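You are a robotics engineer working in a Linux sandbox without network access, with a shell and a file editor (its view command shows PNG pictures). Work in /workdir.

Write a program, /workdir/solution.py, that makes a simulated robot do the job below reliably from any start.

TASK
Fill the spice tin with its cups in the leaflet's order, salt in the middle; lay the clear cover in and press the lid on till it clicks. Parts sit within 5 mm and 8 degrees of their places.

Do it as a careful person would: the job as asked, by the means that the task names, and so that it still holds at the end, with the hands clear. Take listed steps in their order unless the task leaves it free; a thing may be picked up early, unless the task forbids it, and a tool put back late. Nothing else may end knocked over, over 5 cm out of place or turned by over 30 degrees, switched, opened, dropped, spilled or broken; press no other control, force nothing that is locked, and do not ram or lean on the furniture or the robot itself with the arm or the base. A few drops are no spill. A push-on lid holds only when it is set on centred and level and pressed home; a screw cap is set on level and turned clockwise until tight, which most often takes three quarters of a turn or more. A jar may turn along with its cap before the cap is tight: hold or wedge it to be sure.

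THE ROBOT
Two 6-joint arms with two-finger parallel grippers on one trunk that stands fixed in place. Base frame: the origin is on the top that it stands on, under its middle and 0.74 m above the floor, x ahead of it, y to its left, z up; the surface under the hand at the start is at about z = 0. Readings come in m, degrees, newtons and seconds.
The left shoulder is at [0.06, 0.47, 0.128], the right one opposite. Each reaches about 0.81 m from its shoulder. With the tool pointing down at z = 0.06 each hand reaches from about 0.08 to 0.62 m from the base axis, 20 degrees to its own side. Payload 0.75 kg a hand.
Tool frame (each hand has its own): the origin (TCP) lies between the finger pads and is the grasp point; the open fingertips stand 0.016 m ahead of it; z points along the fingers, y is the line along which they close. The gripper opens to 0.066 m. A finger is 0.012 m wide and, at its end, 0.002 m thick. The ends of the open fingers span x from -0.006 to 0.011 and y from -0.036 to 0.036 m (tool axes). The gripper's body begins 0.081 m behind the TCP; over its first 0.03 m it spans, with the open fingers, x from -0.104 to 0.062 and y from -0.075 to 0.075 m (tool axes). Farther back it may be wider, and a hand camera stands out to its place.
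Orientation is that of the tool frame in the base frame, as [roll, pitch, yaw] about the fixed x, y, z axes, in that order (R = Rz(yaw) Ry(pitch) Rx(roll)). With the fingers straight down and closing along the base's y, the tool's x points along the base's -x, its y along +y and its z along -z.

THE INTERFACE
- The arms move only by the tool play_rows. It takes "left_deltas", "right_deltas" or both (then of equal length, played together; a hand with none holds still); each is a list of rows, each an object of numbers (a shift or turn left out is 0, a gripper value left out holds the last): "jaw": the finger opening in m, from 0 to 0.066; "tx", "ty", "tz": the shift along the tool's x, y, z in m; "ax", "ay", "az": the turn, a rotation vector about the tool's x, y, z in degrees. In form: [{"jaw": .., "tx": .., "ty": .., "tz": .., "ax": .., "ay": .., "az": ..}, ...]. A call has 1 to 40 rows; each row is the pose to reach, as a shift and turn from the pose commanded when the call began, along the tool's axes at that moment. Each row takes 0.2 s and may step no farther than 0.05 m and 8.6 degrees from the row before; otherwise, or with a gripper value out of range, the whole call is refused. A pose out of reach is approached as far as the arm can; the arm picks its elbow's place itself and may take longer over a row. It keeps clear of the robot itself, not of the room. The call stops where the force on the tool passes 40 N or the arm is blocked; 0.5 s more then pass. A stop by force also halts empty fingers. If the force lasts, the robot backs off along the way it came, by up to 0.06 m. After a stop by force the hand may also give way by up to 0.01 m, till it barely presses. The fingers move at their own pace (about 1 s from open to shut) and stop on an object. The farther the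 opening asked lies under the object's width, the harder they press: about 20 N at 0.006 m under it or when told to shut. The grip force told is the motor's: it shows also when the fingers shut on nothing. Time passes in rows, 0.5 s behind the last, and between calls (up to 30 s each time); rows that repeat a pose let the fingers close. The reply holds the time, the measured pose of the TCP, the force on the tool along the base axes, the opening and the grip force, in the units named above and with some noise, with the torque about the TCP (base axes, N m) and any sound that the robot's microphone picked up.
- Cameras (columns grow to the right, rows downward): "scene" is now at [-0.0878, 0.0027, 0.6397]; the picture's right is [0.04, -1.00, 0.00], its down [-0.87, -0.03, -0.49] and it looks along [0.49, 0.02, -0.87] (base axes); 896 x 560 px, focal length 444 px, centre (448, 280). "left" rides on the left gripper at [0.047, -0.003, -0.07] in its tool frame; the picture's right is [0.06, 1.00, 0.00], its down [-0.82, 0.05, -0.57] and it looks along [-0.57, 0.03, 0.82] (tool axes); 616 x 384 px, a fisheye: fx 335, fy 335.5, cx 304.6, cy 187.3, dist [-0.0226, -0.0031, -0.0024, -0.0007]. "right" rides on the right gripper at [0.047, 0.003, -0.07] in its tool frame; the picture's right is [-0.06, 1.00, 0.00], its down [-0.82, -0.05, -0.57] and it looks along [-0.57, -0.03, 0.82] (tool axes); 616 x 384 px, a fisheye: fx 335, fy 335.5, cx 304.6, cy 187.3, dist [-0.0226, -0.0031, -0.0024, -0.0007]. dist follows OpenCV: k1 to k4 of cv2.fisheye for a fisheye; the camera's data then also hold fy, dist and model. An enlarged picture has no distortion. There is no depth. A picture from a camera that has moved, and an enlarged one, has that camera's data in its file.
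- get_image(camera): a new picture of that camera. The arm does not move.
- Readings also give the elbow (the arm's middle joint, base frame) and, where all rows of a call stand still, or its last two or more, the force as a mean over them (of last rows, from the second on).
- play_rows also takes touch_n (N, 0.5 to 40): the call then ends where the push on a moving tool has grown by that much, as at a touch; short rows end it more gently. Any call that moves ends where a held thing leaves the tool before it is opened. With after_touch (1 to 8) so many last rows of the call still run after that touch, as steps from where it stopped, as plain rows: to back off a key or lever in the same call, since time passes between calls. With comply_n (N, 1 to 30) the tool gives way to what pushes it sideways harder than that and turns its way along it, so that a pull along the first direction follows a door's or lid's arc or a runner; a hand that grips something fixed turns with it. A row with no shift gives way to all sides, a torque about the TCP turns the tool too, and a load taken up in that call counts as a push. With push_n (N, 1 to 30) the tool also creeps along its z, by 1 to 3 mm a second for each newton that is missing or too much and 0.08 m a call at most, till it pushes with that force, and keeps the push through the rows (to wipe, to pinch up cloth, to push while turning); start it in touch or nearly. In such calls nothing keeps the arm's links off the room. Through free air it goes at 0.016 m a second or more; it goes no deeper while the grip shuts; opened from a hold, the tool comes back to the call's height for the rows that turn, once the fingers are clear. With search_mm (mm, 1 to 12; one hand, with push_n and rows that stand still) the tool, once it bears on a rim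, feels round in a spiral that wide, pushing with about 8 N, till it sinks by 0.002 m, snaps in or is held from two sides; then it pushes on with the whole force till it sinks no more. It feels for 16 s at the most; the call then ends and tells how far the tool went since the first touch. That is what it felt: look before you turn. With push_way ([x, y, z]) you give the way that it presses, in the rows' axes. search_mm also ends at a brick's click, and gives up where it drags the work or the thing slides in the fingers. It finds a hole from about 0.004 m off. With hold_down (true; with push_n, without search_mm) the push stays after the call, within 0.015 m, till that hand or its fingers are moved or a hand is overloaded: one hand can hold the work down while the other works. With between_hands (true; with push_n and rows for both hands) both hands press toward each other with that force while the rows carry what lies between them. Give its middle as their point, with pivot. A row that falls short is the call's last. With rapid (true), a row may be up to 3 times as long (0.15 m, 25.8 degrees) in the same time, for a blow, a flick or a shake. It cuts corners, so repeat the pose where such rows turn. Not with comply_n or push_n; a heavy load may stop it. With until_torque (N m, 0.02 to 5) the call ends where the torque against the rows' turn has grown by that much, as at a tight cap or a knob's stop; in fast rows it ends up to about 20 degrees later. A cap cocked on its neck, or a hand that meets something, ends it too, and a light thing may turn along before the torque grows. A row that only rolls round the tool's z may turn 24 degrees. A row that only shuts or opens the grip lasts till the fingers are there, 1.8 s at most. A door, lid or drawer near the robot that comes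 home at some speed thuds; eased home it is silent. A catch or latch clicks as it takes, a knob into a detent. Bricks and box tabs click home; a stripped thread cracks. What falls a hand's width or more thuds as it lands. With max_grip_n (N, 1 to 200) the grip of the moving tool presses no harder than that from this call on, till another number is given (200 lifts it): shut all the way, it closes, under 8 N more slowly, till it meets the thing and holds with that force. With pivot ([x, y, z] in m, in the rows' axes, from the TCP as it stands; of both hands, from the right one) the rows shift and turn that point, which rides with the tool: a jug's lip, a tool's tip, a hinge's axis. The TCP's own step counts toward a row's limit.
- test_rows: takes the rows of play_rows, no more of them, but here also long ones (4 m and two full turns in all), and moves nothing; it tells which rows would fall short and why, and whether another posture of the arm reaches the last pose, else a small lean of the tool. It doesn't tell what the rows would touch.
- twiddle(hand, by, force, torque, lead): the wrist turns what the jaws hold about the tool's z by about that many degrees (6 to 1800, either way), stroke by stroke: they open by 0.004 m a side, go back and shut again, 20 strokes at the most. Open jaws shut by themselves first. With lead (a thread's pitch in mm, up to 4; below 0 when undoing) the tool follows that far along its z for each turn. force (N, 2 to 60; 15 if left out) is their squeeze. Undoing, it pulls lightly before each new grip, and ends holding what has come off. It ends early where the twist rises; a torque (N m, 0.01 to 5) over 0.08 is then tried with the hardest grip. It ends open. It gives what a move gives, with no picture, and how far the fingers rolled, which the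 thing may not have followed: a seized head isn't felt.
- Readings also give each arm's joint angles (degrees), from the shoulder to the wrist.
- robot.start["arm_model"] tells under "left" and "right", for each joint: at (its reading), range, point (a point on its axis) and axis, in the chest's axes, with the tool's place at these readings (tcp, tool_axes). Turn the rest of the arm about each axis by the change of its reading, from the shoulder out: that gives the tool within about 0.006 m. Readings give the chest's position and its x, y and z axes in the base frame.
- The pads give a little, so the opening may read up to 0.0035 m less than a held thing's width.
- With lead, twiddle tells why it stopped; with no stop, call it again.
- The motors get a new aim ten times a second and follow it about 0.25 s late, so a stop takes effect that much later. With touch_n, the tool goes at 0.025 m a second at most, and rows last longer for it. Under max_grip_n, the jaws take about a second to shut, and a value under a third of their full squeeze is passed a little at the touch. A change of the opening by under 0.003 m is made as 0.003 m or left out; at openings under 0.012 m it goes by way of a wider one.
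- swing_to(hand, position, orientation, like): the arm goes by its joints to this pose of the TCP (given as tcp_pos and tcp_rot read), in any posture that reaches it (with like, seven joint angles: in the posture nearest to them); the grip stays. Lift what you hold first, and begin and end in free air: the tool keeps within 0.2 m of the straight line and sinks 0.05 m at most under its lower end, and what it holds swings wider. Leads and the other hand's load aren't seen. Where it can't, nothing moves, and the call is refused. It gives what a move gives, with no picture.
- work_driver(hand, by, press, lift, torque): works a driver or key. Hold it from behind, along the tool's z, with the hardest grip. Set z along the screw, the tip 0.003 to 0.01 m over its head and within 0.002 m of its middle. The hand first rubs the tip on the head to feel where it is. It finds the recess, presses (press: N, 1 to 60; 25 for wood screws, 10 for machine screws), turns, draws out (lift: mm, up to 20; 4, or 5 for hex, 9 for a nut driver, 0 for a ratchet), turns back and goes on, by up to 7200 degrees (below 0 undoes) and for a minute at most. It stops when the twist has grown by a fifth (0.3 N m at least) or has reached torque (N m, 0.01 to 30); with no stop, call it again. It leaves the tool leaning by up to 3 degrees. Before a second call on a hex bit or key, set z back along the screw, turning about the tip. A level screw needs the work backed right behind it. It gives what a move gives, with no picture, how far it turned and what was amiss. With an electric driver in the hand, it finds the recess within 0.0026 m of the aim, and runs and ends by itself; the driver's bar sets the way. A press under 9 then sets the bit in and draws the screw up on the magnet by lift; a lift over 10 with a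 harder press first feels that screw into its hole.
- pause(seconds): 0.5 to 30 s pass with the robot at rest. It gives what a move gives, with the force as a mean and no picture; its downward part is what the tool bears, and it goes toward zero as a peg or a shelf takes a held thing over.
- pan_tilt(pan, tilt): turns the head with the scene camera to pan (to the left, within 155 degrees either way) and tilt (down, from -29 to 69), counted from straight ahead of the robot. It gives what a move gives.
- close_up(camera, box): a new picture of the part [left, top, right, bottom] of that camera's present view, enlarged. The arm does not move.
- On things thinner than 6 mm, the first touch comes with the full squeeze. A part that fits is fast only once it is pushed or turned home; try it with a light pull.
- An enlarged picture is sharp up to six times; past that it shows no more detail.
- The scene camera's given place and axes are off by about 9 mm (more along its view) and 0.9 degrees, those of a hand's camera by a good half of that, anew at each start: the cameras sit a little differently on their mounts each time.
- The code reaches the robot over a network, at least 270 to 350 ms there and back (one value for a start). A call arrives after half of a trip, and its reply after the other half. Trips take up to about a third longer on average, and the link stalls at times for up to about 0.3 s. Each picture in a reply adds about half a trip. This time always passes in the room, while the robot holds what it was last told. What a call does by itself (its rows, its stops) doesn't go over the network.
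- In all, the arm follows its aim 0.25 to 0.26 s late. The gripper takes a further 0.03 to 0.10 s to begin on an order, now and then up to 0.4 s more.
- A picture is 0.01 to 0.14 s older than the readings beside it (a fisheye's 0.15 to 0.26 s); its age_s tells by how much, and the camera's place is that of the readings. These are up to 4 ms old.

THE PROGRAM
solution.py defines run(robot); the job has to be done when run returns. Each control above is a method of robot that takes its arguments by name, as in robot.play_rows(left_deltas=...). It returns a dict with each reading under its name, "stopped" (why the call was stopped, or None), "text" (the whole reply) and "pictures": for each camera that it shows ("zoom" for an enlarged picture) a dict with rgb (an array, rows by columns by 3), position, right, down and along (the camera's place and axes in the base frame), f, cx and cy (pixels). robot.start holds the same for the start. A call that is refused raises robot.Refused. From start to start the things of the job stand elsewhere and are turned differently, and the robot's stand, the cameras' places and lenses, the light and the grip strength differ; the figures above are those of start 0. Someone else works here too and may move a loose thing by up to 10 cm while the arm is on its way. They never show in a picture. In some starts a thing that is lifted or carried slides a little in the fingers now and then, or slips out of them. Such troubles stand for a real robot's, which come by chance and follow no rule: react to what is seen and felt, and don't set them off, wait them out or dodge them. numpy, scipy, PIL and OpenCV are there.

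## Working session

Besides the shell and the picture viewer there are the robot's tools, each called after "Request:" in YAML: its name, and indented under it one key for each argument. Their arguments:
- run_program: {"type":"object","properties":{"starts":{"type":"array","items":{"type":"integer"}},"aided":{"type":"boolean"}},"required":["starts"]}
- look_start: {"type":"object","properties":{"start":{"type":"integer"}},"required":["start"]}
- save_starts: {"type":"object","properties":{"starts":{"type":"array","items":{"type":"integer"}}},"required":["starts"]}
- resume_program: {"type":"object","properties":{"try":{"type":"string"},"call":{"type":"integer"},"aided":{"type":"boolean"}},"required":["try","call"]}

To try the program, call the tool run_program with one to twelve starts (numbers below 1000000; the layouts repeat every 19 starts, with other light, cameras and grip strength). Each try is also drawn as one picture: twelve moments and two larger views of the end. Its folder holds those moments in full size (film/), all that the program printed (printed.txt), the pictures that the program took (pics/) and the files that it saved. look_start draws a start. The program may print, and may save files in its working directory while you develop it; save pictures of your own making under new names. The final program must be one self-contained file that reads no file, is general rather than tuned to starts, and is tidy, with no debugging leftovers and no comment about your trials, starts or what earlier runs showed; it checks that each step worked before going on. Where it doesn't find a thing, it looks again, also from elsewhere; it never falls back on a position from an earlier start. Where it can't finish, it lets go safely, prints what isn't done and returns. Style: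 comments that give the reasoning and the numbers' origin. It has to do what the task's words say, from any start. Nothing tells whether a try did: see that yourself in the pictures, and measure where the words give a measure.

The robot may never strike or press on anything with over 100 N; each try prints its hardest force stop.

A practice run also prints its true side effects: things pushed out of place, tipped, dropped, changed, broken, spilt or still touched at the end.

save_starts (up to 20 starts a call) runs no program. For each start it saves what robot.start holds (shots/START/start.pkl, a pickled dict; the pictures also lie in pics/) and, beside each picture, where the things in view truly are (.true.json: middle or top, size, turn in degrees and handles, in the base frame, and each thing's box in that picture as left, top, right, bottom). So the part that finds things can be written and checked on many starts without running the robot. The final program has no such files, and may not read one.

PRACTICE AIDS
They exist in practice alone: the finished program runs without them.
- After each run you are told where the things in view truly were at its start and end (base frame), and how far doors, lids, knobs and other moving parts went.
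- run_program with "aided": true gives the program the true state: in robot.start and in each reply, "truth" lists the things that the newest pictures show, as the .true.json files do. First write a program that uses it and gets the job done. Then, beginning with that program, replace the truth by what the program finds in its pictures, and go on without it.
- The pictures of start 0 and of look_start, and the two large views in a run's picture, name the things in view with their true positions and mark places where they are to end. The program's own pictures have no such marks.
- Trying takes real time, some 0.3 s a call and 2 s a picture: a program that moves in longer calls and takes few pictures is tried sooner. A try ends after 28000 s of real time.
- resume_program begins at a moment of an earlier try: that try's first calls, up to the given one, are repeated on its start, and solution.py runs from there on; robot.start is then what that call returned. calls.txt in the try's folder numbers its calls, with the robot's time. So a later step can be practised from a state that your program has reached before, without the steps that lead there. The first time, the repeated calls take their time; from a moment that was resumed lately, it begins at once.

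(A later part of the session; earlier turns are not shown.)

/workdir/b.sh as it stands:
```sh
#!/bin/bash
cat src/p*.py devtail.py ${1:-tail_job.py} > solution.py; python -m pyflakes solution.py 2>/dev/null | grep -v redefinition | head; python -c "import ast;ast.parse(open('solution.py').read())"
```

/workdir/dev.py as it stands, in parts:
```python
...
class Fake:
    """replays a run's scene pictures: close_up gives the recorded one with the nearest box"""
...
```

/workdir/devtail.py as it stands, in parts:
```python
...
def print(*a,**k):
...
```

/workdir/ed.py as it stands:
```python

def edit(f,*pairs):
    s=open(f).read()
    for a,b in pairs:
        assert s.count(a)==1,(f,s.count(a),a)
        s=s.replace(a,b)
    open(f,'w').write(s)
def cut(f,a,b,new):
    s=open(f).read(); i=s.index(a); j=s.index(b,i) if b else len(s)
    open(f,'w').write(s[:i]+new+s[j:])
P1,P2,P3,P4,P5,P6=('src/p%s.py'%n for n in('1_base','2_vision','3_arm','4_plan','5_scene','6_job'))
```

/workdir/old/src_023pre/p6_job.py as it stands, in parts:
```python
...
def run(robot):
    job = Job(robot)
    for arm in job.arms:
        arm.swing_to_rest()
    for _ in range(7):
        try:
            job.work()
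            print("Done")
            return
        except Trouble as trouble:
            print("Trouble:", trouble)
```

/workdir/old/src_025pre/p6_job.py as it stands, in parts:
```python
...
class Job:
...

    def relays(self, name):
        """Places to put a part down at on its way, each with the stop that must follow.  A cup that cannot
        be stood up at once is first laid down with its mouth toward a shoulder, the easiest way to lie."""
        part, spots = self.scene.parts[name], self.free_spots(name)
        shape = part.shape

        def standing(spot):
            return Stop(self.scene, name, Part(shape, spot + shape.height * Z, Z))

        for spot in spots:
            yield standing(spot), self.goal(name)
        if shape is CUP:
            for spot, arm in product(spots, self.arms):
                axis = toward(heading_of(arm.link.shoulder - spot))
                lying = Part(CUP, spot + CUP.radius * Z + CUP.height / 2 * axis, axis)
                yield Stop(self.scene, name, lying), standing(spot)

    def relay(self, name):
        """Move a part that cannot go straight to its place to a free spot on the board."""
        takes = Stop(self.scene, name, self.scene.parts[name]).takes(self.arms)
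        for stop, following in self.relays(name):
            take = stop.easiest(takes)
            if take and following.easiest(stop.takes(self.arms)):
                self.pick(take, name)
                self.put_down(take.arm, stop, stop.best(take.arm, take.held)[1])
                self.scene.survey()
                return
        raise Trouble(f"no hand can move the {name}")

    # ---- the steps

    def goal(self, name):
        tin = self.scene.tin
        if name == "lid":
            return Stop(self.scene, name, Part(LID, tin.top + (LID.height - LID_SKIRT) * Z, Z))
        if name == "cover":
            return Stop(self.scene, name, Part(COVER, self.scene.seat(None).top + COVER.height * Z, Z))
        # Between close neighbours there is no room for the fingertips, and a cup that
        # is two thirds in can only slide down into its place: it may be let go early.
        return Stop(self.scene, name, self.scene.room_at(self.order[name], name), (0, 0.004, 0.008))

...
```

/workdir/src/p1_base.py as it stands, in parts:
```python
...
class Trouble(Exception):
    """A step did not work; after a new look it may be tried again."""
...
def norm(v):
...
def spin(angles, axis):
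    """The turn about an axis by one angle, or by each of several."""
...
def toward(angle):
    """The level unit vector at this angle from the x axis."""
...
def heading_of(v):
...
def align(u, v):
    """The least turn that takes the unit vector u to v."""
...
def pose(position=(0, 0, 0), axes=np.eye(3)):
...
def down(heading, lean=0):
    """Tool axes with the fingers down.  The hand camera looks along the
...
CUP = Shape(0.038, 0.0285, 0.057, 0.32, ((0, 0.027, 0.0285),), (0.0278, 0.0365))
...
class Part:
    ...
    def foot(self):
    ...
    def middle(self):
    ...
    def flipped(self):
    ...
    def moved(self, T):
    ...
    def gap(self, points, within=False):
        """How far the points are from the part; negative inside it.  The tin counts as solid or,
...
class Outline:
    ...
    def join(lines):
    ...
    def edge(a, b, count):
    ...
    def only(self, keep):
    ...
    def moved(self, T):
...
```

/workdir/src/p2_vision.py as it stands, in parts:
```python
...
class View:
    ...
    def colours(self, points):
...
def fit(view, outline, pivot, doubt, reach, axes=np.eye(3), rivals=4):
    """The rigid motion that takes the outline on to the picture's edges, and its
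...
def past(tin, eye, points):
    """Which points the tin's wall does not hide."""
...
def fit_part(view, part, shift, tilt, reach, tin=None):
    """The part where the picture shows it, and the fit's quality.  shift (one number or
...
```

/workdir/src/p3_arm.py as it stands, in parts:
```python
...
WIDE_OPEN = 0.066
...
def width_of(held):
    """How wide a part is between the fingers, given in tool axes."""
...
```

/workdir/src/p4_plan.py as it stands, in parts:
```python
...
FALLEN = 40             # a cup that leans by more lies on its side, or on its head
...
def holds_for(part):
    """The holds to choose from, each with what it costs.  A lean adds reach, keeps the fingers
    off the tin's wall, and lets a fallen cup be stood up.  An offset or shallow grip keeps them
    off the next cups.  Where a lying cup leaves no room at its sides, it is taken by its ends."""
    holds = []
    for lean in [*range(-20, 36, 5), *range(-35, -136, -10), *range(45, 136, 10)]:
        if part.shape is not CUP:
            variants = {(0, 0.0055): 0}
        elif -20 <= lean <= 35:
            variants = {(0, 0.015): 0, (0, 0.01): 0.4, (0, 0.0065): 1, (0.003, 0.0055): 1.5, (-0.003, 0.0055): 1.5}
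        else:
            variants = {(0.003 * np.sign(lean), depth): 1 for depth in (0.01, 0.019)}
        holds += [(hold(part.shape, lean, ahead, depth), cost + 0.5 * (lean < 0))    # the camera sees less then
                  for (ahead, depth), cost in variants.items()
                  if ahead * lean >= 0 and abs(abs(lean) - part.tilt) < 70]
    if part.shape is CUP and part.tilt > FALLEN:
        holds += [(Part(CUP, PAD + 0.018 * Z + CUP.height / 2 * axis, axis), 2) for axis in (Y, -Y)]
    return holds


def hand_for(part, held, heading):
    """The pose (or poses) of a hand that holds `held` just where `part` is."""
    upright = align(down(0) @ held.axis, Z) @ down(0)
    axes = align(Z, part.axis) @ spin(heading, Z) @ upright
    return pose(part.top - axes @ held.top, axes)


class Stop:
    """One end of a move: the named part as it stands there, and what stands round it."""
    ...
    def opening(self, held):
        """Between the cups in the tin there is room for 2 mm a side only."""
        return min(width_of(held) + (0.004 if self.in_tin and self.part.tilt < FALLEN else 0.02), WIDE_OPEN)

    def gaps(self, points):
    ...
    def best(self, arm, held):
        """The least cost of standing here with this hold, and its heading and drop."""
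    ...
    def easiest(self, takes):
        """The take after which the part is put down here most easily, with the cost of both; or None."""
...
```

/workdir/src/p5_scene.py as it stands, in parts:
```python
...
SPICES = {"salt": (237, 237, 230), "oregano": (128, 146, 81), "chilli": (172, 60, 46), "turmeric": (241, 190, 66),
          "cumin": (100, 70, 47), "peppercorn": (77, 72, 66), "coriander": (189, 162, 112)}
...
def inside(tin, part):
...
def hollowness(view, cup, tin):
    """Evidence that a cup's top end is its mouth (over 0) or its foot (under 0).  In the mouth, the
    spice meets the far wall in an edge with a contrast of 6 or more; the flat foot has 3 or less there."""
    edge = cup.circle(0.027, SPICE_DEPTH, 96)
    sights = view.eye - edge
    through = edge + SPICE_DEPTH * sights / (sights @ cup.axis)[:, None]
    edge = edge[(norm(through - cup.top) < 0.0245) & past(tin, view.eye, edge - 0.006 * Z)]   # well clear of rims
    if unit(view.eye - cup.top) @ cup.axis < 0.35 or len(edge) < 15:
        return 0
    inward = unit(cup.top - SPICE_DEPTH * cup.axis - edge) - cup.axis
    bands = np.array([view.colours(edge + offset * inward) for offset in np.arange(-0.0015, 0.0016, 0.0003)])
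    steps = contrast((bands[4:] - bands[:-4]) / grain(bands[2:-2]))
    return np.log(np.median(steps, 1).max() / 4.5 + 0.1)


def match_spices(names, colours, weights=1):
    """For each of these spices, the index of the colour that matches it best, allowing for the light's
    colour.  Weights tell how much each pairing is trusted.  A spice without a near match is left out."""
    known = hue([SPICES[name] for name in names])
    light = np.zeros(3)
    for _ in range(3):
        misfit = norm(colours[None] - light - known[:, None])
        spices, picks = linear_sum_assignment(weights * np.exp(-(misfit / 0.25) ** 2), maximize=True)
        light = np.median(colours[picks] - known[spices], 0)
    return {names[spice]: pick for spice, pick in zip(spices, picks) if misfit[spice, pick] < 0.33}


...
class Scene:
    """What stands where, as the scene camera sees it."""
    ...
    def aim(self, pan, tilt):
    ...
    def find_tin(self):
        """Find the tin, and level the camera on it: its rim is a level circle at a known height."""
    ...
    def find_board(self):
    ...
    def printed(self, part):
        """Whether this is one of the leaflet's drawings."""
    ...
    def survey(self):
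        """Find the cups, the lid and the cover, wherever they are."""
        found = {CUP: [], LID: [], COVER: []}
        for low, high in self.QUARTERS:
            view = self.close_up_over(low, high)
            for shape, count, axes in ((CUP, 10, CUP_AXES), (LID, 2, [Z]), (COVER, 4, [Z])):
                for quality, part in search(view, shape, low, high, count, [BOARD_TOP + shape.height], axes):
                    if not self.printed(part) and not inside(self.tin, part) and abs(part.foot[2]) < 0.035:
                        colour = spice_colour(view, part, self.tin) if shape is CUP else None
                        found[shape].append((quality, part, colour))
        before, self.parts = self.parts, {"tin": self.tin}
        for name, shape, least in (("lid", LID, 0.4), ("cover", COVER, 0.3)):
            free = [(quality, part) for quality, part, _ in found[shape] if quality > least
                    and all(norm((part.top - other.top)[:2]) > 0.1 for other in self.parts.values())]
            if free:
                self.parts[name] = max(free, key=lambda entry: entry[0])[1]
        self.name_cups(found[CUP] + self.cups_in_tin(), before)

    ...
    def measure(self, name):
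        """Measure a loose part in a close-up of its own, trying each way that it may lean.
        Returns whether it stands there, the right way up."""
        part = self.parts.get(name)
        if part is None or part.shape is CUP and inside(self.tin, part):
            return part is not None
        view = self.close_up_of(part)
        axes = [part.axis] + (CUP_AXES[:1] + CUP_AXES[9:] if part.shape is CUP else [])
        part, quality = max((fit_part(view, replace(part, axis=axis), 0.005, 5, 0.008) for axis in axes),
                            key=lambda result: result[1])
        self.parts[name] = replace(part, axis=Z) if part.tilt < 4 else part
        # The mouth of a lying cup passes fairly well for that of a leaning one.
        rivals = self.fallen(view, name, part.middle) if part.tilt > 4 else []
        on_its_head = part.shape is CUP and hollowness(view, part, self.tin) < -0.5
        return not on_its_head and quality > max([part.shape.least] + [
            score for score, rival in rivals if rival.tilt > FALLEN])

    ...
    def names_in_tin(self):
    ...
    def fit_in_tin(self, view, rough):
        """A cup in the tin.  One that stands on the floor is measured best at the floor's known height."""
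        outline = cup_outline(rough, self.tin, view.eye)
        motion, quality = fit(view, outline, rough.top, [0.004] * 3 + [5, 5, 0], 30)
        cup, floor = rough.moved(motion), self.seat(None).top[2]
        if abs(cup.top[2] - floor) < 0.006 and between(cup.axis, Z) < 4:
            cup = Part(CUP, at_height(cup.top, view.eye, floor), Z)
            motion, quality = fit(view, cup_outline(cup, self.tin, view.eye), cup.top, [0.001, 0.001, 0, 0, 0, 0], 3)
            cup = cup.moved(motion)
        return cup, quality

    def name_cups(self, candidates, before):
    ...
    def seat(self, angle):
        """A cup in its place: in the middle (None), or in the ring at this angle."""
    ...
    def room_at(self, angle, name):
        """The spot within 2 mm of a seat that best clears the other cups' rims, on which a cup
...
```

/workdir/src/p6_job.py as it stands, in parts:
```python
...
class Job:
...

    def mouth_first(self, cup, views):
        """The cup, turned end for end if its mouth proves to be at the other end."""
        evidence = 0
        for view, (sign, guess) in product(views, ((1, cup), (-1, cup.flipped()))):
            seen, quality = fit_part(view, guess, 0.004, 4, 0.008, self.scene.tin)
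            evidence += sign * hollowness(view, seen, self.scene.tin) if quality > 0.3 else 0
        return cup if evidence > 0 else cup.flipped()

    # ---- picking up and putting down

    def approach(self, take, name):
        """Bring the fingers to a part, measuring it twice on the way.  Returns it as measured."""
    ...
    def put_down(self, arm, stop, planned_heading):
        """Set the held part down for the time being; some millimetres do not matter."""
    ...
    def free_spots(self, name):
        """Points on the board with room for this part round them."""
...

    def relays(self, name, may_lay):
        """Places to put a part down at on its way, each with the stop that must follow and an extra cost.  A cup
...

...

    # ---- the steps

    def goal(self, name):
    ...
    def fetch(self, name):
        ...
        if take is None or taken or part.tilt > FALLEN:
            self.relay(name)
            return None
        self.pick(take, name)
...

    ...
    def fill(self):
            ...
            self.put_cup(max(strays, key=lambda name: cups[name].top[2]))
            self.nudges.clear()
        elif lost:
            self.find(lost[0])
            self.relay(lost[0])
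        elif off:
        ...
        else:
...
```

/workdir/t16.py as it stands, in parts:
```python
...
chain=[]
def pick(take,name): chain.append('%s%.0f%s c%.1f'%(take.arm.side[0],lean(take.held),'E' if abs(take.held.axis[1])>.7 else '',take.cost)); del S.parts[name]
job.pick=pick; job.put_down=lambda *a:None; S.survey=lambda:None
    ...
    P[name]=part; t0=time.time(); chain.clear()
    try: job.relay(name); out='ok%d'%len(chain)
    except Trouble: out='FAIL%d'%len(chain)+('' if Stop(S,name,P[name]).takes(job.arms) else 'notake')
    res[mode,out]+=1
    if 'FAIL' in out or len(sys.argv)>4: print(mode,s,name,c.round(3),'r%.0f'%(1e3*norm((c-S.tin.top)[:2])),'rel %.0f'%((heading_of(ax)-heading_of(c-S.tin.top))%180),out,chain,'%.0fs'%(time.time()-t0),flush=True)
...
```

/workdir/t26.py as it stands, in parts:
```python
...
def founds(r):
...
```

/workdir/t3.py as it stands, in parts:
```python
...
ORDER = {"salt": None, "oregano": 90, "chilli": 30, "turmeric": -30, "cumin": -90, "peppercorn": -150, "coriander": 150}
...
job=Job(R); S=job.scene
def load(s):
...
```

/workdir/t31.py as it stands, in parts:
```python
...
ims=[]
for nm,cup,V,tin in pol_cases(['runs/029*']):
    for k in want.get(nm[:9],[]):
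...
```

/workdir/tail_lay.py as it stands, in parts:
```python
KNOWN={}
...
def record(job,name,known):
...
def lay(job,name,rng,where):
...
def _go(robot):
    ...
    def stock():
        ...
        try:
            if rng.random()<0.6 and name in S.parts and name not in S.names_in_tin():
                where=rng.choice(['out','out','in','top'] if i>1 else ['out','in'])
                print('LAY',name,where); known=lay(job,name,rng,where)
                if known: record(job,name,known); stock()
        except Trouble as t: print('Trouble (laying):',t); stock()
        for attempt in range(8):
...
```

View /workdir/pics/a.png

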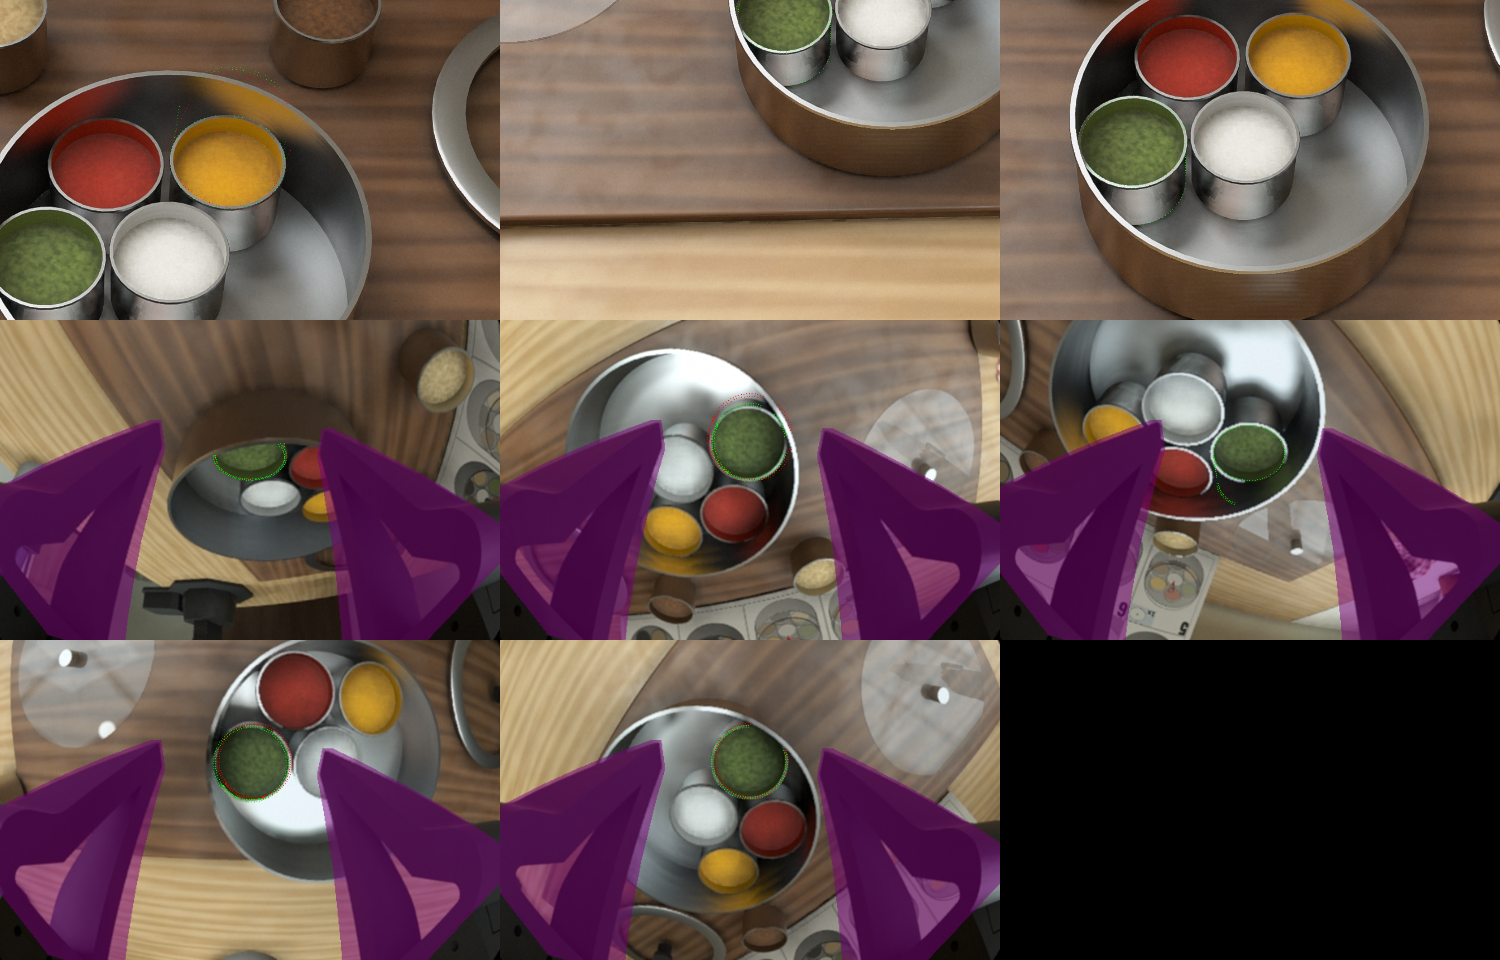

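```bash
cd /workdir && python - <<'EOF'
from ed import *
edit(P4,("""    holds = []
    for lean in [*range(-20, 36, 5), *range(-35, -136, -10), *range(45, 136, 10)]:
""","""    if part.tilt > 180 - FALLEN:
        return [(held.flipped(), cost) for held, cost in holds_for(part.flipped())]
    holds = []
    for lean in [*range(-20, 36, 5), *range(-35, -136, -10), *range(45, 136, 10)]:
"""),
("""    upright = align(down(0) @ held.axis, Z) @ down(0)
""","""    upright = spin(180 * (held.axis[2] > 0.7), Y) @ down(0)     # align is ill-defined for opposite vectors
    upright = align(upright @ held.axis, Z) @ upright
"""))
edit(P5,("""    edge = edge[(norm(through - cup.top) < 0.0245) & past(tin, view.eye, edge - 0.006 * Z)]   # well clear of rims
""","""    edge = edge[(norm(through - cup.top) < 0.0245) & past(tin, view.eye, edge - 0.006 * Z)      # well clear of rims
                & ~np.isnan(view.colours(edge)[:, 0])]
"""),
("""def match_spices(""","""def upturned(view, part, tin):
    \"\"\"A cup on its head fits the outline of a standing one, and its bright foot passes for salt.\"\"\"
    return part.shape is CUP and hollowness(view, part, tin) < -0.5


def match_spices("""),
("""                    if not self.printed(part) and not inside(self.tin, part) and abs(part.foot[2]) < 0.035:
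""","""                    if abs(part.foot[2]) < 0.035 and not (self.printed(part) or inside(self.tin, part)
                                                          or upturned(view, part, self.tin)):
"""),
("""        on_its_head = part.shape is CUP and hollowness(view, part, self.tin) < -0.5
        return not on_its_head and quality > max([part.shape.least] + [
""","""        return not upturned(view, part, self.tin) and quality > max([part.shape.least] + [
"""),
("""            cup = cup.moved(motion)
        return cup, quality
""","""            cup = cup.moved(motion)
        return cup, 0 if upturned(view, cup, self.tin) else quality
"""))
cut(P6,"    def mouth_first(","    # ---- picking up",'''    def mouth_first(self, cup, views):
        """The cup, turned end for end if its mouth proves to be at the other end, and fitted again that way."""
        tin = self.scene.tin
        ends = [[fit_part(view, guess, 0.005, 5, 0.01, tin) for view in views] for guess in (cup, cup.flipped())]
        evidence = [sign * hollowness(view, seen, tin) for sign, fits in zip((1, -1), ends)
                    for view, (seen, quality) in zip(views, fits) if quality > 0.3]
        flip = np.median([value for value in evidence if value] or [0]) < 0
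        return max(ends[int(flip)], key=lambda fit: fit[1])[0]

''')
cut(P6,"    def relays(","    # ---- the steps",'''    def relays(self, name):
        """Places to put a part down at on its way, each with the stop that must follow and an extra cost.  A cup
        that is hard to stand up at once is first laid down with its mouth toward a shoulder, the easiest way.
        One on its head in the tin may have to be lifted out as it is even before that."""
        part = self.scene.parts[name]
        for spot in self.free_spots(name):
            standing = Stop(self.scene, name, Part(part.shape, spot + part.shape.height * Z, Z))
            way = 5 * norm(spot - part.middle)      # the longer it is carried, the likelier it slips
            yield standing, self.goal(name), way
            for arm in self.arms:
                axis = toward(heading_of(arm.link.shoulder - spot))
                lying = Stop(self.scene, name, Part(CUP, spot + CUP.radius * Z + CUP.height / 2 * axis, axis))
                yield lying, standing, way + 8
                yield Stop(self.scene, name, standing.part.flipped()), lying, way + 16

    def relay(self, name, tilt_limit):
        """Stand a part on a free spot of the board, by way of stops at which
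        it leans by less than the limit.  Returns whether it could be moved."""
        takes = Stop(self.scene, name, self.scene.parts[name]).takes(self.arms)
        moves = [(take.cost + extra, take, stop, following) for stop, following, extra in self.relays(name)
                 if stop.part.tilt < tilt_limit and (take := stop.easiest(takes))]
        for _, take, stop, following in sorted(moves, key=lambda move: move[0]):
            onward = following.easiest(stop.takes(self.arms))
            if onward and onward.cost < 10:
                self.pick(take, name)
                self.put_down(take.arm, stop, stop.best(take.arm, take.held)[1])
                self.scene.parts[name] = stop.part
                if stop.part.tilt > FALLEN:
                    self.relay(name, stop.part.tilt - FALLEN)
                return True
        return False

    def set_aside(self, name):
        """Move a part that cannot go straight to its place or, if there is no room for the fingers, a neighbour."""
        parts = dict(self.scene.parts)
        gaps = {key: part.gap(parts[name].middle) for key, part in parts.items() if key != "tin"}
        if not any(self.relay(key, parts[key].tilt + 90 - FALLEN)
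                   for key in sorted(gaps, key=gaps.get) if gaps[key] < CUP.radius + 0.02):
            raise Trouble(f"no hand can move the {name}")
        self.scene.survey()

''')
edit(P6,("""            self.relay(name)
            return None""","""            self.set_aside(name)
            return None"""),
("""            self.relay(lost[0])""","""            self.set_aside(lost[0])"""),
("""            self.nudges.clear()
""","""            self.nudges.clear()
            self.scene.survey()
"""))
EOF
python - <<'EOF'
from ed import *
edit('t16.py',("""    try: job.relay(name); out='ok%d'%len(chain)
    except Trouble: out='FAIL%d'%len(chain)+('' if Stop(S,name,P[name]).takes(job.arms) else 'notake')
""","""    try:
        for _ in range(4):
            job.set_aside(name)
            if P[name].tilt==0: break
        out=('ok%d' if P[name].tilt==0 else 'FAILloop%d')%len(chain)
    except Trouble: out='FAIL%d'%len(chain)+('' if Stop(S,name,P[name]).takes(job.arms) else 'notake')
"""),("chain.append('%s%.0f%s c%.1f'%(","chain.append(name[:3]+' %s%.0f%s c%.1f'%("))
EOF
(python t16.py headin,head 1 10 v > /tmp/a.txt 2>&1 & python t16.py gap,in 1 10 v > /tmp/b.txt 2>&1; wait); cat /tmp/a.txt /tmp/b.txt
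```

```text
headin 8 turmeric [ 0.258 -0.064  0.035] r58 rel 174 ok2 ['tur r-145 c4.6', 'tur r45 c4.1'] 11s
headin 5 salt [ 0.326 -0.092  0.035] r37 rel 80 ok2 ['sal r-145 c4.5', 'sal r45 c4.1'] 3s
headin 6 cumin [ 0.32  -0.005  0.035] r0 rel 128 ok3 ['cum l-180 c6.8', 'cum l-135 c3.6', 'cum l-55 c7.5'] 11s
headin 4 peppercorn [0.214 0.01  0.035] r58 rel 15 ok2 ['pep l-145 c5.9', 'pep l-45 c4.6'] 15s
headin 18 peppercorn [ 0.32  -0.055  0.035] r0 rel 48 ok4 ['ore r15 c1.8', 'pep r-180 c6.5', 'pep r-135 c3.7', 'pep r45 c4.1'] 17s
headin 9 salt [ 0.357 -0.044  0.035] r38 rel 163 ok2 ['sal r-135 c3.4', 'sal r55 c4.2'] 7s
headin 7 salt [ 0.319 -0.05   0.035] r5 rel 82 ok3 ['sal r-180 c0.0', 'sal r-135 c3.9', 'sal r45 c4.1'] 12s
headin 15 cumin [ 0.306 -0.119  0.035] r60 rel 98 ok2 ['cum l-145 c5.4', 'cum l55 c4.1'] 8s
headin 7 coriander [ 0.32  -0.055  0.035] r0 rel 23 ok5 ['pep r-20 c2.2', 'ore r15 c1.8', 'cor r-180 c6.5', 'cor r-135 c3.8', 'cor r55 c4.3'] 23s
headin 12 oregano [ 0.32  -0.055  0.035] r0 rel 176 ok3 ['ore r-180 c0.0', 'ore r-135 c3.7', 'ore r45 c4.1'] 11s
head 13 peppercorn [0.203 0.162 0.031] r180 rel 68 ok2 ['pep l-135 c3.9', 'pep l-45 c4.6'] 10s
head 2 oregano [ 0.207 -0.055  0.019] r151 rel 139 ok2 ['ore r-135 c3.6', 'ore r55 c4.0'] 6s
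head 0 chilli [0.413 0.108 0.031] r146 rel 130 ok2 ['chi l-135 c4.1', 'chi l55 c4.1'] 9s
head 8 cumin [ 0.462 -0.113  0.031] r155 rel 21 ok2 ['cum r-135 c3.5', 'cum r-45 c4.4'] 14s
head 17 salt [ 0.286 -0.28   0.031] r227 rel 99 ok2 ['sal r-135 c3.8', 'sal r45 c4.1'] 8s
head 16 coriander [0.429 0.088 0.031] r184 rel 150 ok2 ['cor l-135 c3.6', 'cor l-45 c4.6'] 12s
head 11 coriander [0.37  0.124 0.031] r131 rel 142 ok2 ['cor l-135 c5.7', 'cor l55 c4.4'] 14s
head 6 oregano [ 0.28  -0.162  0.031] r162 rel 104 ok2 ['ore r-135 c3.7', 'ore r55 c4.0'] 6s
head 11 coriander [0.38  0.083 0.031] r120 rel 160 ok3 ['cor l-180 c0.2', 'cor l-135 c3.9', 'cor l55 c4.4'] 20s
head 5 peppercorn [0.279 0.101 0.031] r161 rel 75 ok2 ['pep l-135 c3.6', 'pep l-55 c8.2'] 10s
[(('head', 'ok2'), 9), (('head', 'ok3'), 1), (('headin', 'ok2'), 5), (('headin', 'ok3'), 3), (('headin', 'ok4'), 1), (('headin', 'ok5'), 1)]
gap 8 coriander [ 0.265 -0.031  0.044] r57 rel 88 ok2 ['cor l0E c2.4', 'cor l-45 c4.4'] 8s
gap 13 coriander [0.22  0.02  0.044] r56 rel 87 ok2 ['cor l-180E c2.4', 'cor l-45 c4.8'] 4s
gap 10 peppercorn [ 0.265 -0.023  0.044] r50 rel 165 ok2 ['pep r-95 c1.6', 'pep r-45 c4.6'] 4s
gap 1 coriander [0.173 0.027 0.044] r57 rel 81 ok2 ['cor l-180E c3.4', 'cor l-55 c6.5'] 3s
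gap 8 peppercorn [ 0.271 -0.073  0.044] r48 rel 11 ok2 ['pep r-180E c2.3', 'pep r-45 c4.6'] 8s
gap 17 coriander [ 0.273 -0.025  0.044] r56 rel 84 ok2 ['cor l0E c2.5', 'cor l-45 c4.6'] 7s
gap 1 coriander [0.168 0.015 0.044] r56 rel 94 ok2 ['cor l0E c3.4', 'cor l-55 c6.5'] 4s
gap 3 coriander [ 0.269 -0.026  0.044] r59 rel 89 ok2 ['cor l0E c2.3', 'cor r-55 c6.5'] 5s
gap 14 coriander [ 0.271 -0.023  0.044] r58 rel 93 ok2 ['cor l0E c2.2', 'cor l-55 c8.2'] 5s
in 18 coriander [ 0.271 -0.023  0.044] r58 rel 85 ok2 ['cor l0E c2.2', 'cor l-55 c8.2'] 5s
in 1 salt [ 0.226 -0.053  0.044] r48 rel 12 ok2 ['sal r-85 c1.7', 'sal r-45 c4.5'] 3s
in 16 turmeric [ 0.27  -0.062  0.044] r57 rel 151 ok2 ['tur l105 c1.6', 'tur l-45 c4.8'] 5s
in 17 salt [ 0.316 -0.098  0.044] r43 rel 84 ok2 ['sal r95 c1.2', 'sal r45 c4.1'] 5s
in 9 salt [ 0.318 -0.06   0.044] r6 rel 99 ok2 ['sal r105 c1.5', 'sal l-45 c4.6'] 5s
in 8 oregano [ 0.345 -0.006  0.044] r59 rel 155 ok2 ['ore r105 c1.7', 'ore r-45 c4.4'] 5s
in 12 cumin [ 0.296 -0.1    0.044] r51 rel 11 ok1 ['cum l-55 c7.8'] 3s
in 1 salt [ 0.217 -0.036  0.044] r31 rel 132 ok2 ['sal r-95 c1.7', 'sal r-45 c4.5'] 4s
in 17 coriander [ 0.269 -0.029  0.044] r57 rel 24 FAIL1notake ['ore r0 c5.4'] 9s
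in 3 oregano [ 0.362 -0.093  0.044] r57 rel 164 ok1 ['ore r-45 c5.5'] 2s
[(('gap', 'ok2'), 9), (('in', 'FAIL1notake'), 1), (('in', 'ok1'), 2), (('in', 'ok2'), 7)]
```

```bash
cd /workdir && cat > t33.py <<'EOF'
from t26 import *
r='runs/031_start75'; D,F=founds(r); load(75%19); T=D['truth']
tin=[F_['pivot'] for F_ in D['fits'] if 'check_tin' in F_['who'] and 'fit_part' in F_['who']][-1]
off=tin-S.tin.top; S.parts={k:p.moved(pose(off)) for k,p in S.parts.items()}; S.board=pose(off)@S.board
c=np.array(T['round spice tin']['centre'])
for k in names[:6]:
    d=np.array(T[k+' cup']['centre'])-c; S.parts[k]=Part(CUP,np.r_[tin[:2]+d[:2],0.054],Z); print(k,'r%.0f a%.0f'%(1e3*norm(d[:2]),heading_of(d)))
part=F[-1][1]; S.parts['coriander']=part; print(part.middle-tin,part.axis,np.array(T['coriander cup']['centre'])-c)
def lean(h): return np.degrees(np.arctan2(-h.axis[0],-h.axis[2]))
for extra in (0.02,0.014,0.01,0.007):
    Stop.opening=lambda self,held: min(width_of(held) + ((0.004 if self.part.tilt < FALLEN else extra) if self.in_tin else 0.02), WIDE_OPEN)
    print(extra,[(t.arm.side[0],round(lean(t.held)),abs(t.held.axis[1])>.7,round(t.cost,1)) for t in Stop(S,'coriander',part).takes(job.arms)[:4]])
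for k in names[:6]: print(k,[(t.arm.side[0],round(lean(t.held)),round(t.cost,1)) for t in Stop(S,k,S.parts[k]).takes(job.arms)[:3]])
for k in ('oregano','peppercorn','salt'):
    p=S.parts.pop(k); print('without',k,[(t.arm.side[0],round(lean(t.held)),abs(t.held.axis[1])>.7,round(t.cost,1)) for t in Stop(S,'coriander',part).takes(job.arms)[:3]],[(n,len(Stop(S,n,S.parts[n]).takes(job.arms))) for n in ('oregano','peppercorn','salt') if n!=k]); S.parts[k]=p
EOF
python t33.py
```

```text
salt r1 a0
oregano r59 a92
chilli r59 a30
turmeric r59 a-30
cumin r61 a-90
peppercorn r59 a-147
[-0.0508  0.025  -0.0336] [ 0.9997 -0.0142  0.0214] [-0.051  0.025  0.001]
0.02 []
0.014 [('r', -180, np.True_, np.float64(8.1)), ('r', 0, np.True_, np.float64(8.1))]
0.01 [('r', 0, np.True_, np.float64(5.4)), ('r', -180, np.True_, np.float64(5.9)), ('l', 0, np.True_, np.float64(9.6))]
0.007 [('r', 0, np.True_, np.float64(3.5)), ('r', -180, np.True_, np.float64(4.5)), ('l', -180, np.True_, np.float64(6.6)), ('l', 0, np.True_, np.float64(6.7))]
salt []
oregano [('r', 5, np.float64(3.9)), ('l', 0, np.float64(4.0)), ('l', 5, np.float64(4.8))]
chilli [('r', 0, np.float64(5.3)), ('r', 5, np.float64(5.6)), ('r', 10, np.float64(6.0))]
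turmeric [('r', 0, np.float64(4.9)), ('r', 5, np.float64(5.5)), ('r', 10, np.float64(6.2))]
cumin [('r', 0, np.float64(6.8)), ('r', 0, np.float64(7.0)), ('r', 5, np.float64(8.2))]
peppercorn []
without oregano [('r', 0, np.True_, np.float64(3.5)), ('r', -180, np.True_, np.float64(4.5)), ('l', -180, np.True_, np.float64(6.6))] [('peppercorn', 0), ('salt', 0)]
without peppercorn [('r', 85, np.False_, np.float64(1.3)), ('r', 75, np.False_, np.float64(1.3)), ('r', 95, np.False_, np.float64(1.3))] [('oregano', 21), ('salt', 0)]
without salt [('r', 0, np.True_, np.float64(3.0)), ('r', -180, np.True_, np.float64(4.0)), ('l', -180, np.True_, np.float64(6.6))] [('oregano', 21), ('peppercorn', 0)]
```

```bash
cd /workdir && python - <<'EOF'
from ed import *
edit(P4,("""        \"\"\"Between the cups in the tin there is room for 2 mm a side only.\"\"\"
        return min(width_of(held) + (0.004 if self.in_tin and self.part.tilt < FALLEN else 0.02), WIDE_OPEN)
""","""        \"\"\"Between the cups in the tin there is room for 2 mm a side only; a fallen one is measured less well.\"\"\"
        spare = 0.02 if not self.in_tin else 0.01 if FALLEN < self.part.tilt < 180 - FALLEN else 0.004
        return min(width_of(held) + spare, WIDE_OPEN)
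"""))
cut(P6,"    def set_aside(","    # ---- the steps",'''    def set_aside(self, name):
        """Move a part that cannot go straight to its place.  If it is
        hemmed in by the cups in the tin, these come out first, one by one."""
        parts, in_tin = dict(self.scene.parts), self.scene.names_in_tin()
        queue = sorted(in_tin if name in in_tin else [name], key=lambda key: parts[key].gap(parts[name].middle))
        if not any(self.relay(key, parts[key].tilt + 90 - FALLEN) for key in queue):
            raise Trouble(f"no hand can move the {name}")
        self.scene.survey()

''')
edit('t16.py',("for _ in range(4):","for _ in range(7):"))
EOF
(python t16.py headin,top,wall,out 2 20 > /tmp/a.txt 2>&1 & python t16.py gap,in,in 2 30 > /tmp/b.txt 2>&1; wait); cat /tmp/a.txt /tmp/b.txt
```

```text
headin 1 coriander [ 0.22  -0.005  0.035] r0 rel 118 FAILloop7 ['ore r25 c1.7', 'chi r15 c2.0', 'cor r-180 c5.5', 'cor r-170 c0.1', 'cor r-170 c0.1', 'cor r-170 c0.1', 'cor r-170 c0.1'] 85s
wall 12 chilli [ 0.446 -0.065  0.04 ] r127 rel 52 FAIL0notake [] 1s
[(('headin', 'FAILloop7'), 1), (('headin', 'ok2'), 10), (('headin', 'ok3'), 4), (('headin', 'ok4'), 5), (('out', 'ok1'), 11), (('out', 'ok2'), 9), (('top', 'ok1'), 15), (('wall', 'FAIL0notake'), 1), (('wall', 'ok1'), 5), (('wall', 'ok2'), 14)]
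[(('gap', 'ok1'), 2), (('gap', 'ok2'), 20), (('in', 'ok1'), 14), (('in', 'ok2'), 43)]
```

```bash
cd /workdir && cat > t34.py <<'EOF'
from t3 import *
job.order=ORDER; names=list(ORDER); load(1); P=S.parts
for n in names[:6]: P[n]=S.seat(ORDER[n])
P['coriander']=S.seat(None).flipped(); P['salt']=S.seat(150)
def pick(take,name): print('pick',name,take.arm.side,round(lean(take.held)),round(take.cost,1)); del S.parts[name]
job.pick=pick; job.put_down=lambda a,stop,h:print('  put',stop.part.middle.round(3),stop.part.axis.round(2)); S.survey=lambda:None
for _ in range(3): job.set_aside('coriander')
name='coriander'
takes = Stop(S, name, P[name]).takes(job.arms)
for stop,following,extra in job.relays(name):
    if 80<stop.part.tilt<100:
        t=stop.easiest(takes)
        if t:
            o=following.easiest(stop.takes(job.arms)); print(stop.part.middle.round(3),stop.part.axis.round(2),t.arm.side,round(t.cost,1),o and round(o.cost,1))
EOF
python t34.py
```

```text
pick oregano right 0 6.1
  put [ 0.302 -0.124  0.031] [0. 0. 1.]
pick cumin right 0 6.2
  put [ 0.376 -0.064  0.031] [0. 0. 1.]
pick coriander right -170 0.3
  put [ 0.154 -0.183  0.031] [-0. -0. -1.]
[ 0.154 -0.242  0.04 ] [-0.13  0.99  0.  ] right 10.7 10.5
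[ 0.154 -0.242  0.04 ] [-0.38 -0.93 -0.  ] right 8.0 None
[ 0.154 -0.183  0.04 ] [-0.14  0.99  0.  ] right 6.9 None
[ 0.154 -0.124  0.04 ] [-0.16  0.99  0.  ] right 4.5 None
[ 0.377 -0.183  0.04 ] [-0.44  0.9   0.  ] right 4.5 None
```

```bash
cd /workdir && cat > t35.py <<'EOF'
from dev import *
_up=upturned; REC=[]
def upturned(view,part,tin):
    if part.shape is CUP: REC.append((part,hollowness(view,part,tin)))
    return False
runs=sorted(sum((glob.glob(p) for p in ('runs/023*','runs/028*','runs/029*','runs/031*')),[]))[int(sys.argv[1])::2]
for r in runs:
    try:
        f=Fake(r,0,75); S=Scene(f); REC.clear(); S.aim(0,60); S.find_tin(); S.find_board(); S.survey()
    except Exception as e: print(r,repr(e)[:80]); continue
    print(r[5:],' '.join('%s %.2f'%(n[:4],[h for p,h in REC if p is S.parts[n]][0]) for n in SPICES if n in S.parts),flush=True)
EOF
(python t35.py 0 > /tmp/a.txt 2>&1 & python t35.py 1 > /tmp/b.txt 2>&1; wait); cat /tmp/a.txt /tmp/b.txt
```

```text
Traceback (most recent call last):
  File "/workdir/t35.py", line 11, in <module>
    print(r[5:],' '.join('%s %.2f'%(n[:4],[h for p,h in REC if p is S.parts[n]][0]) for n in SPICES if n in S.parts),flush=True)
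                ~~~~~~~~^^^^^^^^^^^^^^^^^^^^^^^^^^^^^^^^^^^^^^^^^^^^^^^^^^^^^^^^^^^^^^^^^^^^^^^^^^^^^^^^^^^^^^^^^^^^
  File "/workdir/t35.py", line 11, in <genexpr>
    print(r[5:],' '.join('%s %.2f'%(n[:4],[h for p,h in REC if p is S.parts[n]][0]) for n in SPICES if n in S.parts),flush=True)
                                          ~~~~~~~~~~~~~~~~~~~~~~~~~~~~~~~~~~~~~^^^
IndexError: list index out of range
Traceback (most recent call last):
  File "/workdir/t35.py", line 11, in <module>
    print(r[5:],' '.join('%s %.2f'%(n[:4],[h for p,h in REC if p is S.parts[n]][0]) for n in SPICES if n in S.parts),flush=True)
                ~~~~~~~~^^^^^^^^^^^^^^^^^^^^^^^^^^^^^^^^^^^^^^^^^^^^^^^^^^^^^^^^^^^^^^^^^^^^^^^^^^^^^^^^^^^^^^^^^^^^
  File "/workdir/t35.py", line 11, in <genexpr>
    print(r[5:],' '.join('%s %.2f'%(n[:4],[h for p,h in REC if p is S.parts[n]][0]) for n in SPICES if n in S.parts),flush=True)
                                          ~~~~~~~~~~~~~~~~~~~~~~~~~~~~~~~~~~~~~^^^
IndexError: list index out of range
```

```bash
cd /workdir && sed -i 's/\[h for p,h in REC if p is S.parts\[n\]\]\[0\]/min(REC,key=lambda e:norm(e[0].top-S.parts[n].top))[1]/' t35.py && (python t35.py 0 > /tmp/a.txt 2>&1 & python t35.py 1 > /tmp/b.txt 2>&1; wait); cat /tmp/a.txt /tmp/b.txt
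```

```text
Traceback (most recent call last):
  File "/workdir/t35.py", line 11, in <module>
    print(r[5:],' '.join('%s %.2f'%(n[:4],min(REC,key=lambda e:norm(e[0].top-S.parts[n].top))[1]) for n in SPICES if n in S.parts),flush=True)
                ~~~~~~~~^^^^^^^^^^^^^^^^^^^^^^^^^^^^^^^^^^^^^^^^^^^^^^^^^^^^^^^^^^^^^^^^^^^^^^^^^^^^^^^^^^^^^^^^^^^^^^^^^^^^^^^^^^
  File "/workdir/t35.py", line 11, in <genexpr>
    print(r[5:],' '.join('%s %.2f'%(n[:4],min(REC,key=lambda e:norm(e[0].top-S.parts[n].top))[1]) for n in SPICES if n in S.parts),flush=True)
                                          ~~~^^^^^^^^^^^^^^^^^^^^^^^^^^^^^^^^^^^^^^^^^^^^^^^^
ValueError: min() iterable argument is empty
Traceback (most recent call last):
  File "/workdir/t35.py", line 11, in <module>
    print(r[5:],' '.join('%s %.2f'%(n[:4],min(REC,key=lambda e:norm(e[0].top-S.parts[n].top))[1]) for n in SPICES if n in S.parts),flush=True)
                ~~~~~~~~^^^^^^^^^^^^^^^^^^^^^^^^^^^^^^^^^^^^^^^^^^^^^^^^^^^^^^^^^^^^^^^^^^^^^^^^^^^^^^^^^^^^^^^^^^^^^^^^^^^^^^^^^^
  File "/workdir/t35.py", line 11, in <genexpr>
    print(r[5:],' '.join('%s %.2f'%(n[:4],min(REC,key=lambda e:norm(e[0].top-S.parts[n].top))[1]) for n in SPICES if n in S.parts),flush=True)
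                                          ~~~^^^^^^^^^^^^^^^^^^^^^^^^^^^^^^^^^^^^^^^^^^^^^^^^
ValueError: min() iterable argument is empty
```

```bash
cd /workdir && sed -i 's/^runs=sorted/import dev; dev.upturned=upturned\nruns=sorted/' t35.py && (python t35.py 0 > /tmp/a.txt 2>&1 & python t35.py 1 > /tmp/b.txt 2>&1; wait); cat /tmp/a.txt /tmp/b.txt
```

```text
023_start19 salt 0.00 oreg 0.00 chil 1.80 turm 1.61 cumi 1.74 pepp 0.69 cori 1.74
023_start21 salt 1.61 oreg 1.80 chil 1.79 turm 1.40 cumi 1.71 pepp 1.69 cori 1.72
023_start23 salt 1.80 oreg 1.80 chil 1.88 turm 1.40 cumi 1.83 pepp 1.93 cori 1.66
023_start25 salt 1.59 oreg 1.69 chil 1.78 turm 1.21 cumi 1.70 pepp 1.81 cori 1.73
023_start27 salt 1.92 oreg 1.77 chil 1.60 turm 1.37 cumi 1.68 pepp 2.60 cori 1.43
023_start29 salt 1.82 oreg 1.51 chil 1.93 turm 1.50 cumi 1.83 pepp 2.44 cori 1.65
028_start54 salt 1.55 oreg 0.00 chil 1.61 turm 1.13 cumi 1.53 pepp 1.85 cori 1.47
028_start58 salt 1.41 oreg 1.75 chil 1.64 turm 1.21 cumi 1.52 pepp 2.25 cori 1.13
028_start60 salt 1.69 oreg 1.88 chil 1.77 turm 1.41 cumi 1.73 pepp 2.66 cori 1.38
028_start62 salt 1.80 oreg 0.00 chil 1.80 turm 1.49 cumi 1.64 pepp 1.43 cori 1.69
029_start66 salt 1.84 oreg 1.62 chil 1.73 turm 1.58 cumi 1.66 pepp 1.78 cori 1.56
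029_start68 salt 1.43 oreg 0.00 chil 1.68 turm 1.42 cumi 1.64 pepp 1.19 cori 1.51
029_start70 salt 1.56 oreg 1.67 chil 1.75 turm 1.90 cumi 1.67 pepp 1.37 cori 1.66
031_start72 salt 1.58 oreg 1.67 chil 1.65 turm 1.05 cumi 1.59 pepp 1.39 cori 1.40
031_start74 salt 1.36 oreg 1.66 chil 1.78 turm 1.70 cumi 1.63 pepp 2.11 cori 1.60
031_start76 salt 1.56 oreg 0.00 chil 1.79 turm 1.45 cumi 1.69 pepp 0.28 cori 1.65
023_start20 salt 1.44 oreg 1.14 chil 1.75 turm 1.48 cumi 1.64 pepp 2.27 cori 1.57
023_start22 salt 1.43 oreg 1.68 chil 1.79 turm 1.28 cumi 1.70 pepp 2.64 cori 1.64
023_start24 salt 1.79 oreg 0.00 chil 1.80 turm 1.41 cumi 1.68 pepp 1.53 cori 1.64
023_start26 salt 1.67 oreg 1.58 chil 1.83 turm 0.83 cumi 1.78 pepp 0.97 cori 1.48
023_start28 salt 1.58 oreg 1.52 chil 1.56 turm 1.41 cumi 1.56 pepp 1.46 cori 1.38
023_start30 salt 1.75 oreg 0.00 chil 1.73 turm 1.65 cumi 1.61 pepp 1.51 cori 1.60
028_start55 salt 1.88 oreg 1.54 chil 1.75 turm 1.40 cumi 1.85 pepp 1.35 cori 1.64
028_start59 salt 1.22 oreg 1.73 chil 1.81 turm 1.41 cumi 1.66 pepp 1.62 cori 1.47
028_start61 salt 1.70 oreg 1.66 chil 1.70 turm 1.23 cumi 1.66 pepp 1.36 cori 1.66
028_start65 salt 1.67 oreg 1.72 chil 1.71 turm 1.18 cumi 1.68 pepp 2.16 cori 1.70
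029_start67 salt 1.21 oreg 1.55 chil 1.61 turm 1.34 cumi 1.42 pepp 2.25 cori 1.47
029_start69 salt 1.73 oreg 1.67 chil 1.97 turm 1.50 cumi 1.69 pepp 1.55 cori 1.68
029_start71 salt 1.79 oreg 1.65 chil 1.78 turm 1.36 cumi 1.66 pepp 1.60 cori 1.57
031_start73 salt 1.68 oreg 0.00 chil 1.70 turm 1.40 cumi 1.69 pepp 1.88 cori 1.50
031_start75 salt 1.41 oreg 1.64 chil 1.66 turm 1.36 cumi 1.68 pepp 2.09 cori 1.42
031_start77 salt 1.58 oreg 1.92 chil 1.64 turm 1.43 cumi 1.58 pepp 2.19 cori 1.47
```

```bash
cd /workdir && python - <<'EOF'
s=open('tail_lay.py').read()
a=s.index("                where=rng.choice"); b=s.index("        except Trouble as t: print('Trouble (laying)")
s=s[:a]+"""                known=lay(job,name,rng,'out')
                if known:
                    S.parts[name]=known.flipped(); job.relay(name,140); known=S.parts[name]=S.parts[name].flipped()
                    if rng.random()<0.65:
                        seat=S.room_at(job.order[name],name).moved(pose(rng.normal(0,0.001,3)*[1,1,0])).flipped()
                        stop=Stop(S,name,seat.moved(pose(0.004*Z))); take=stop.easiest(Stop(S,name,known).takes(job.arms))
                        if take: job.pick(take,name); job.put_down(take.arm,stop,stop.best(take.arm,take.held)[1]); known=seat
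                    KNOWN['x']=known; record(job,name,known); stock()
"""+s[b:]
s=s.replace("rng.random()<0.6 and name","rng.random()<0.4 and name")
open('tail_head.py','w').write(s)
EOF
(echo "SEED=1; LAST=7"; cat tail_head.py) > /tmp/tl.py; ./b.sh /tmp/tl.py
```

```text
(no output)
```

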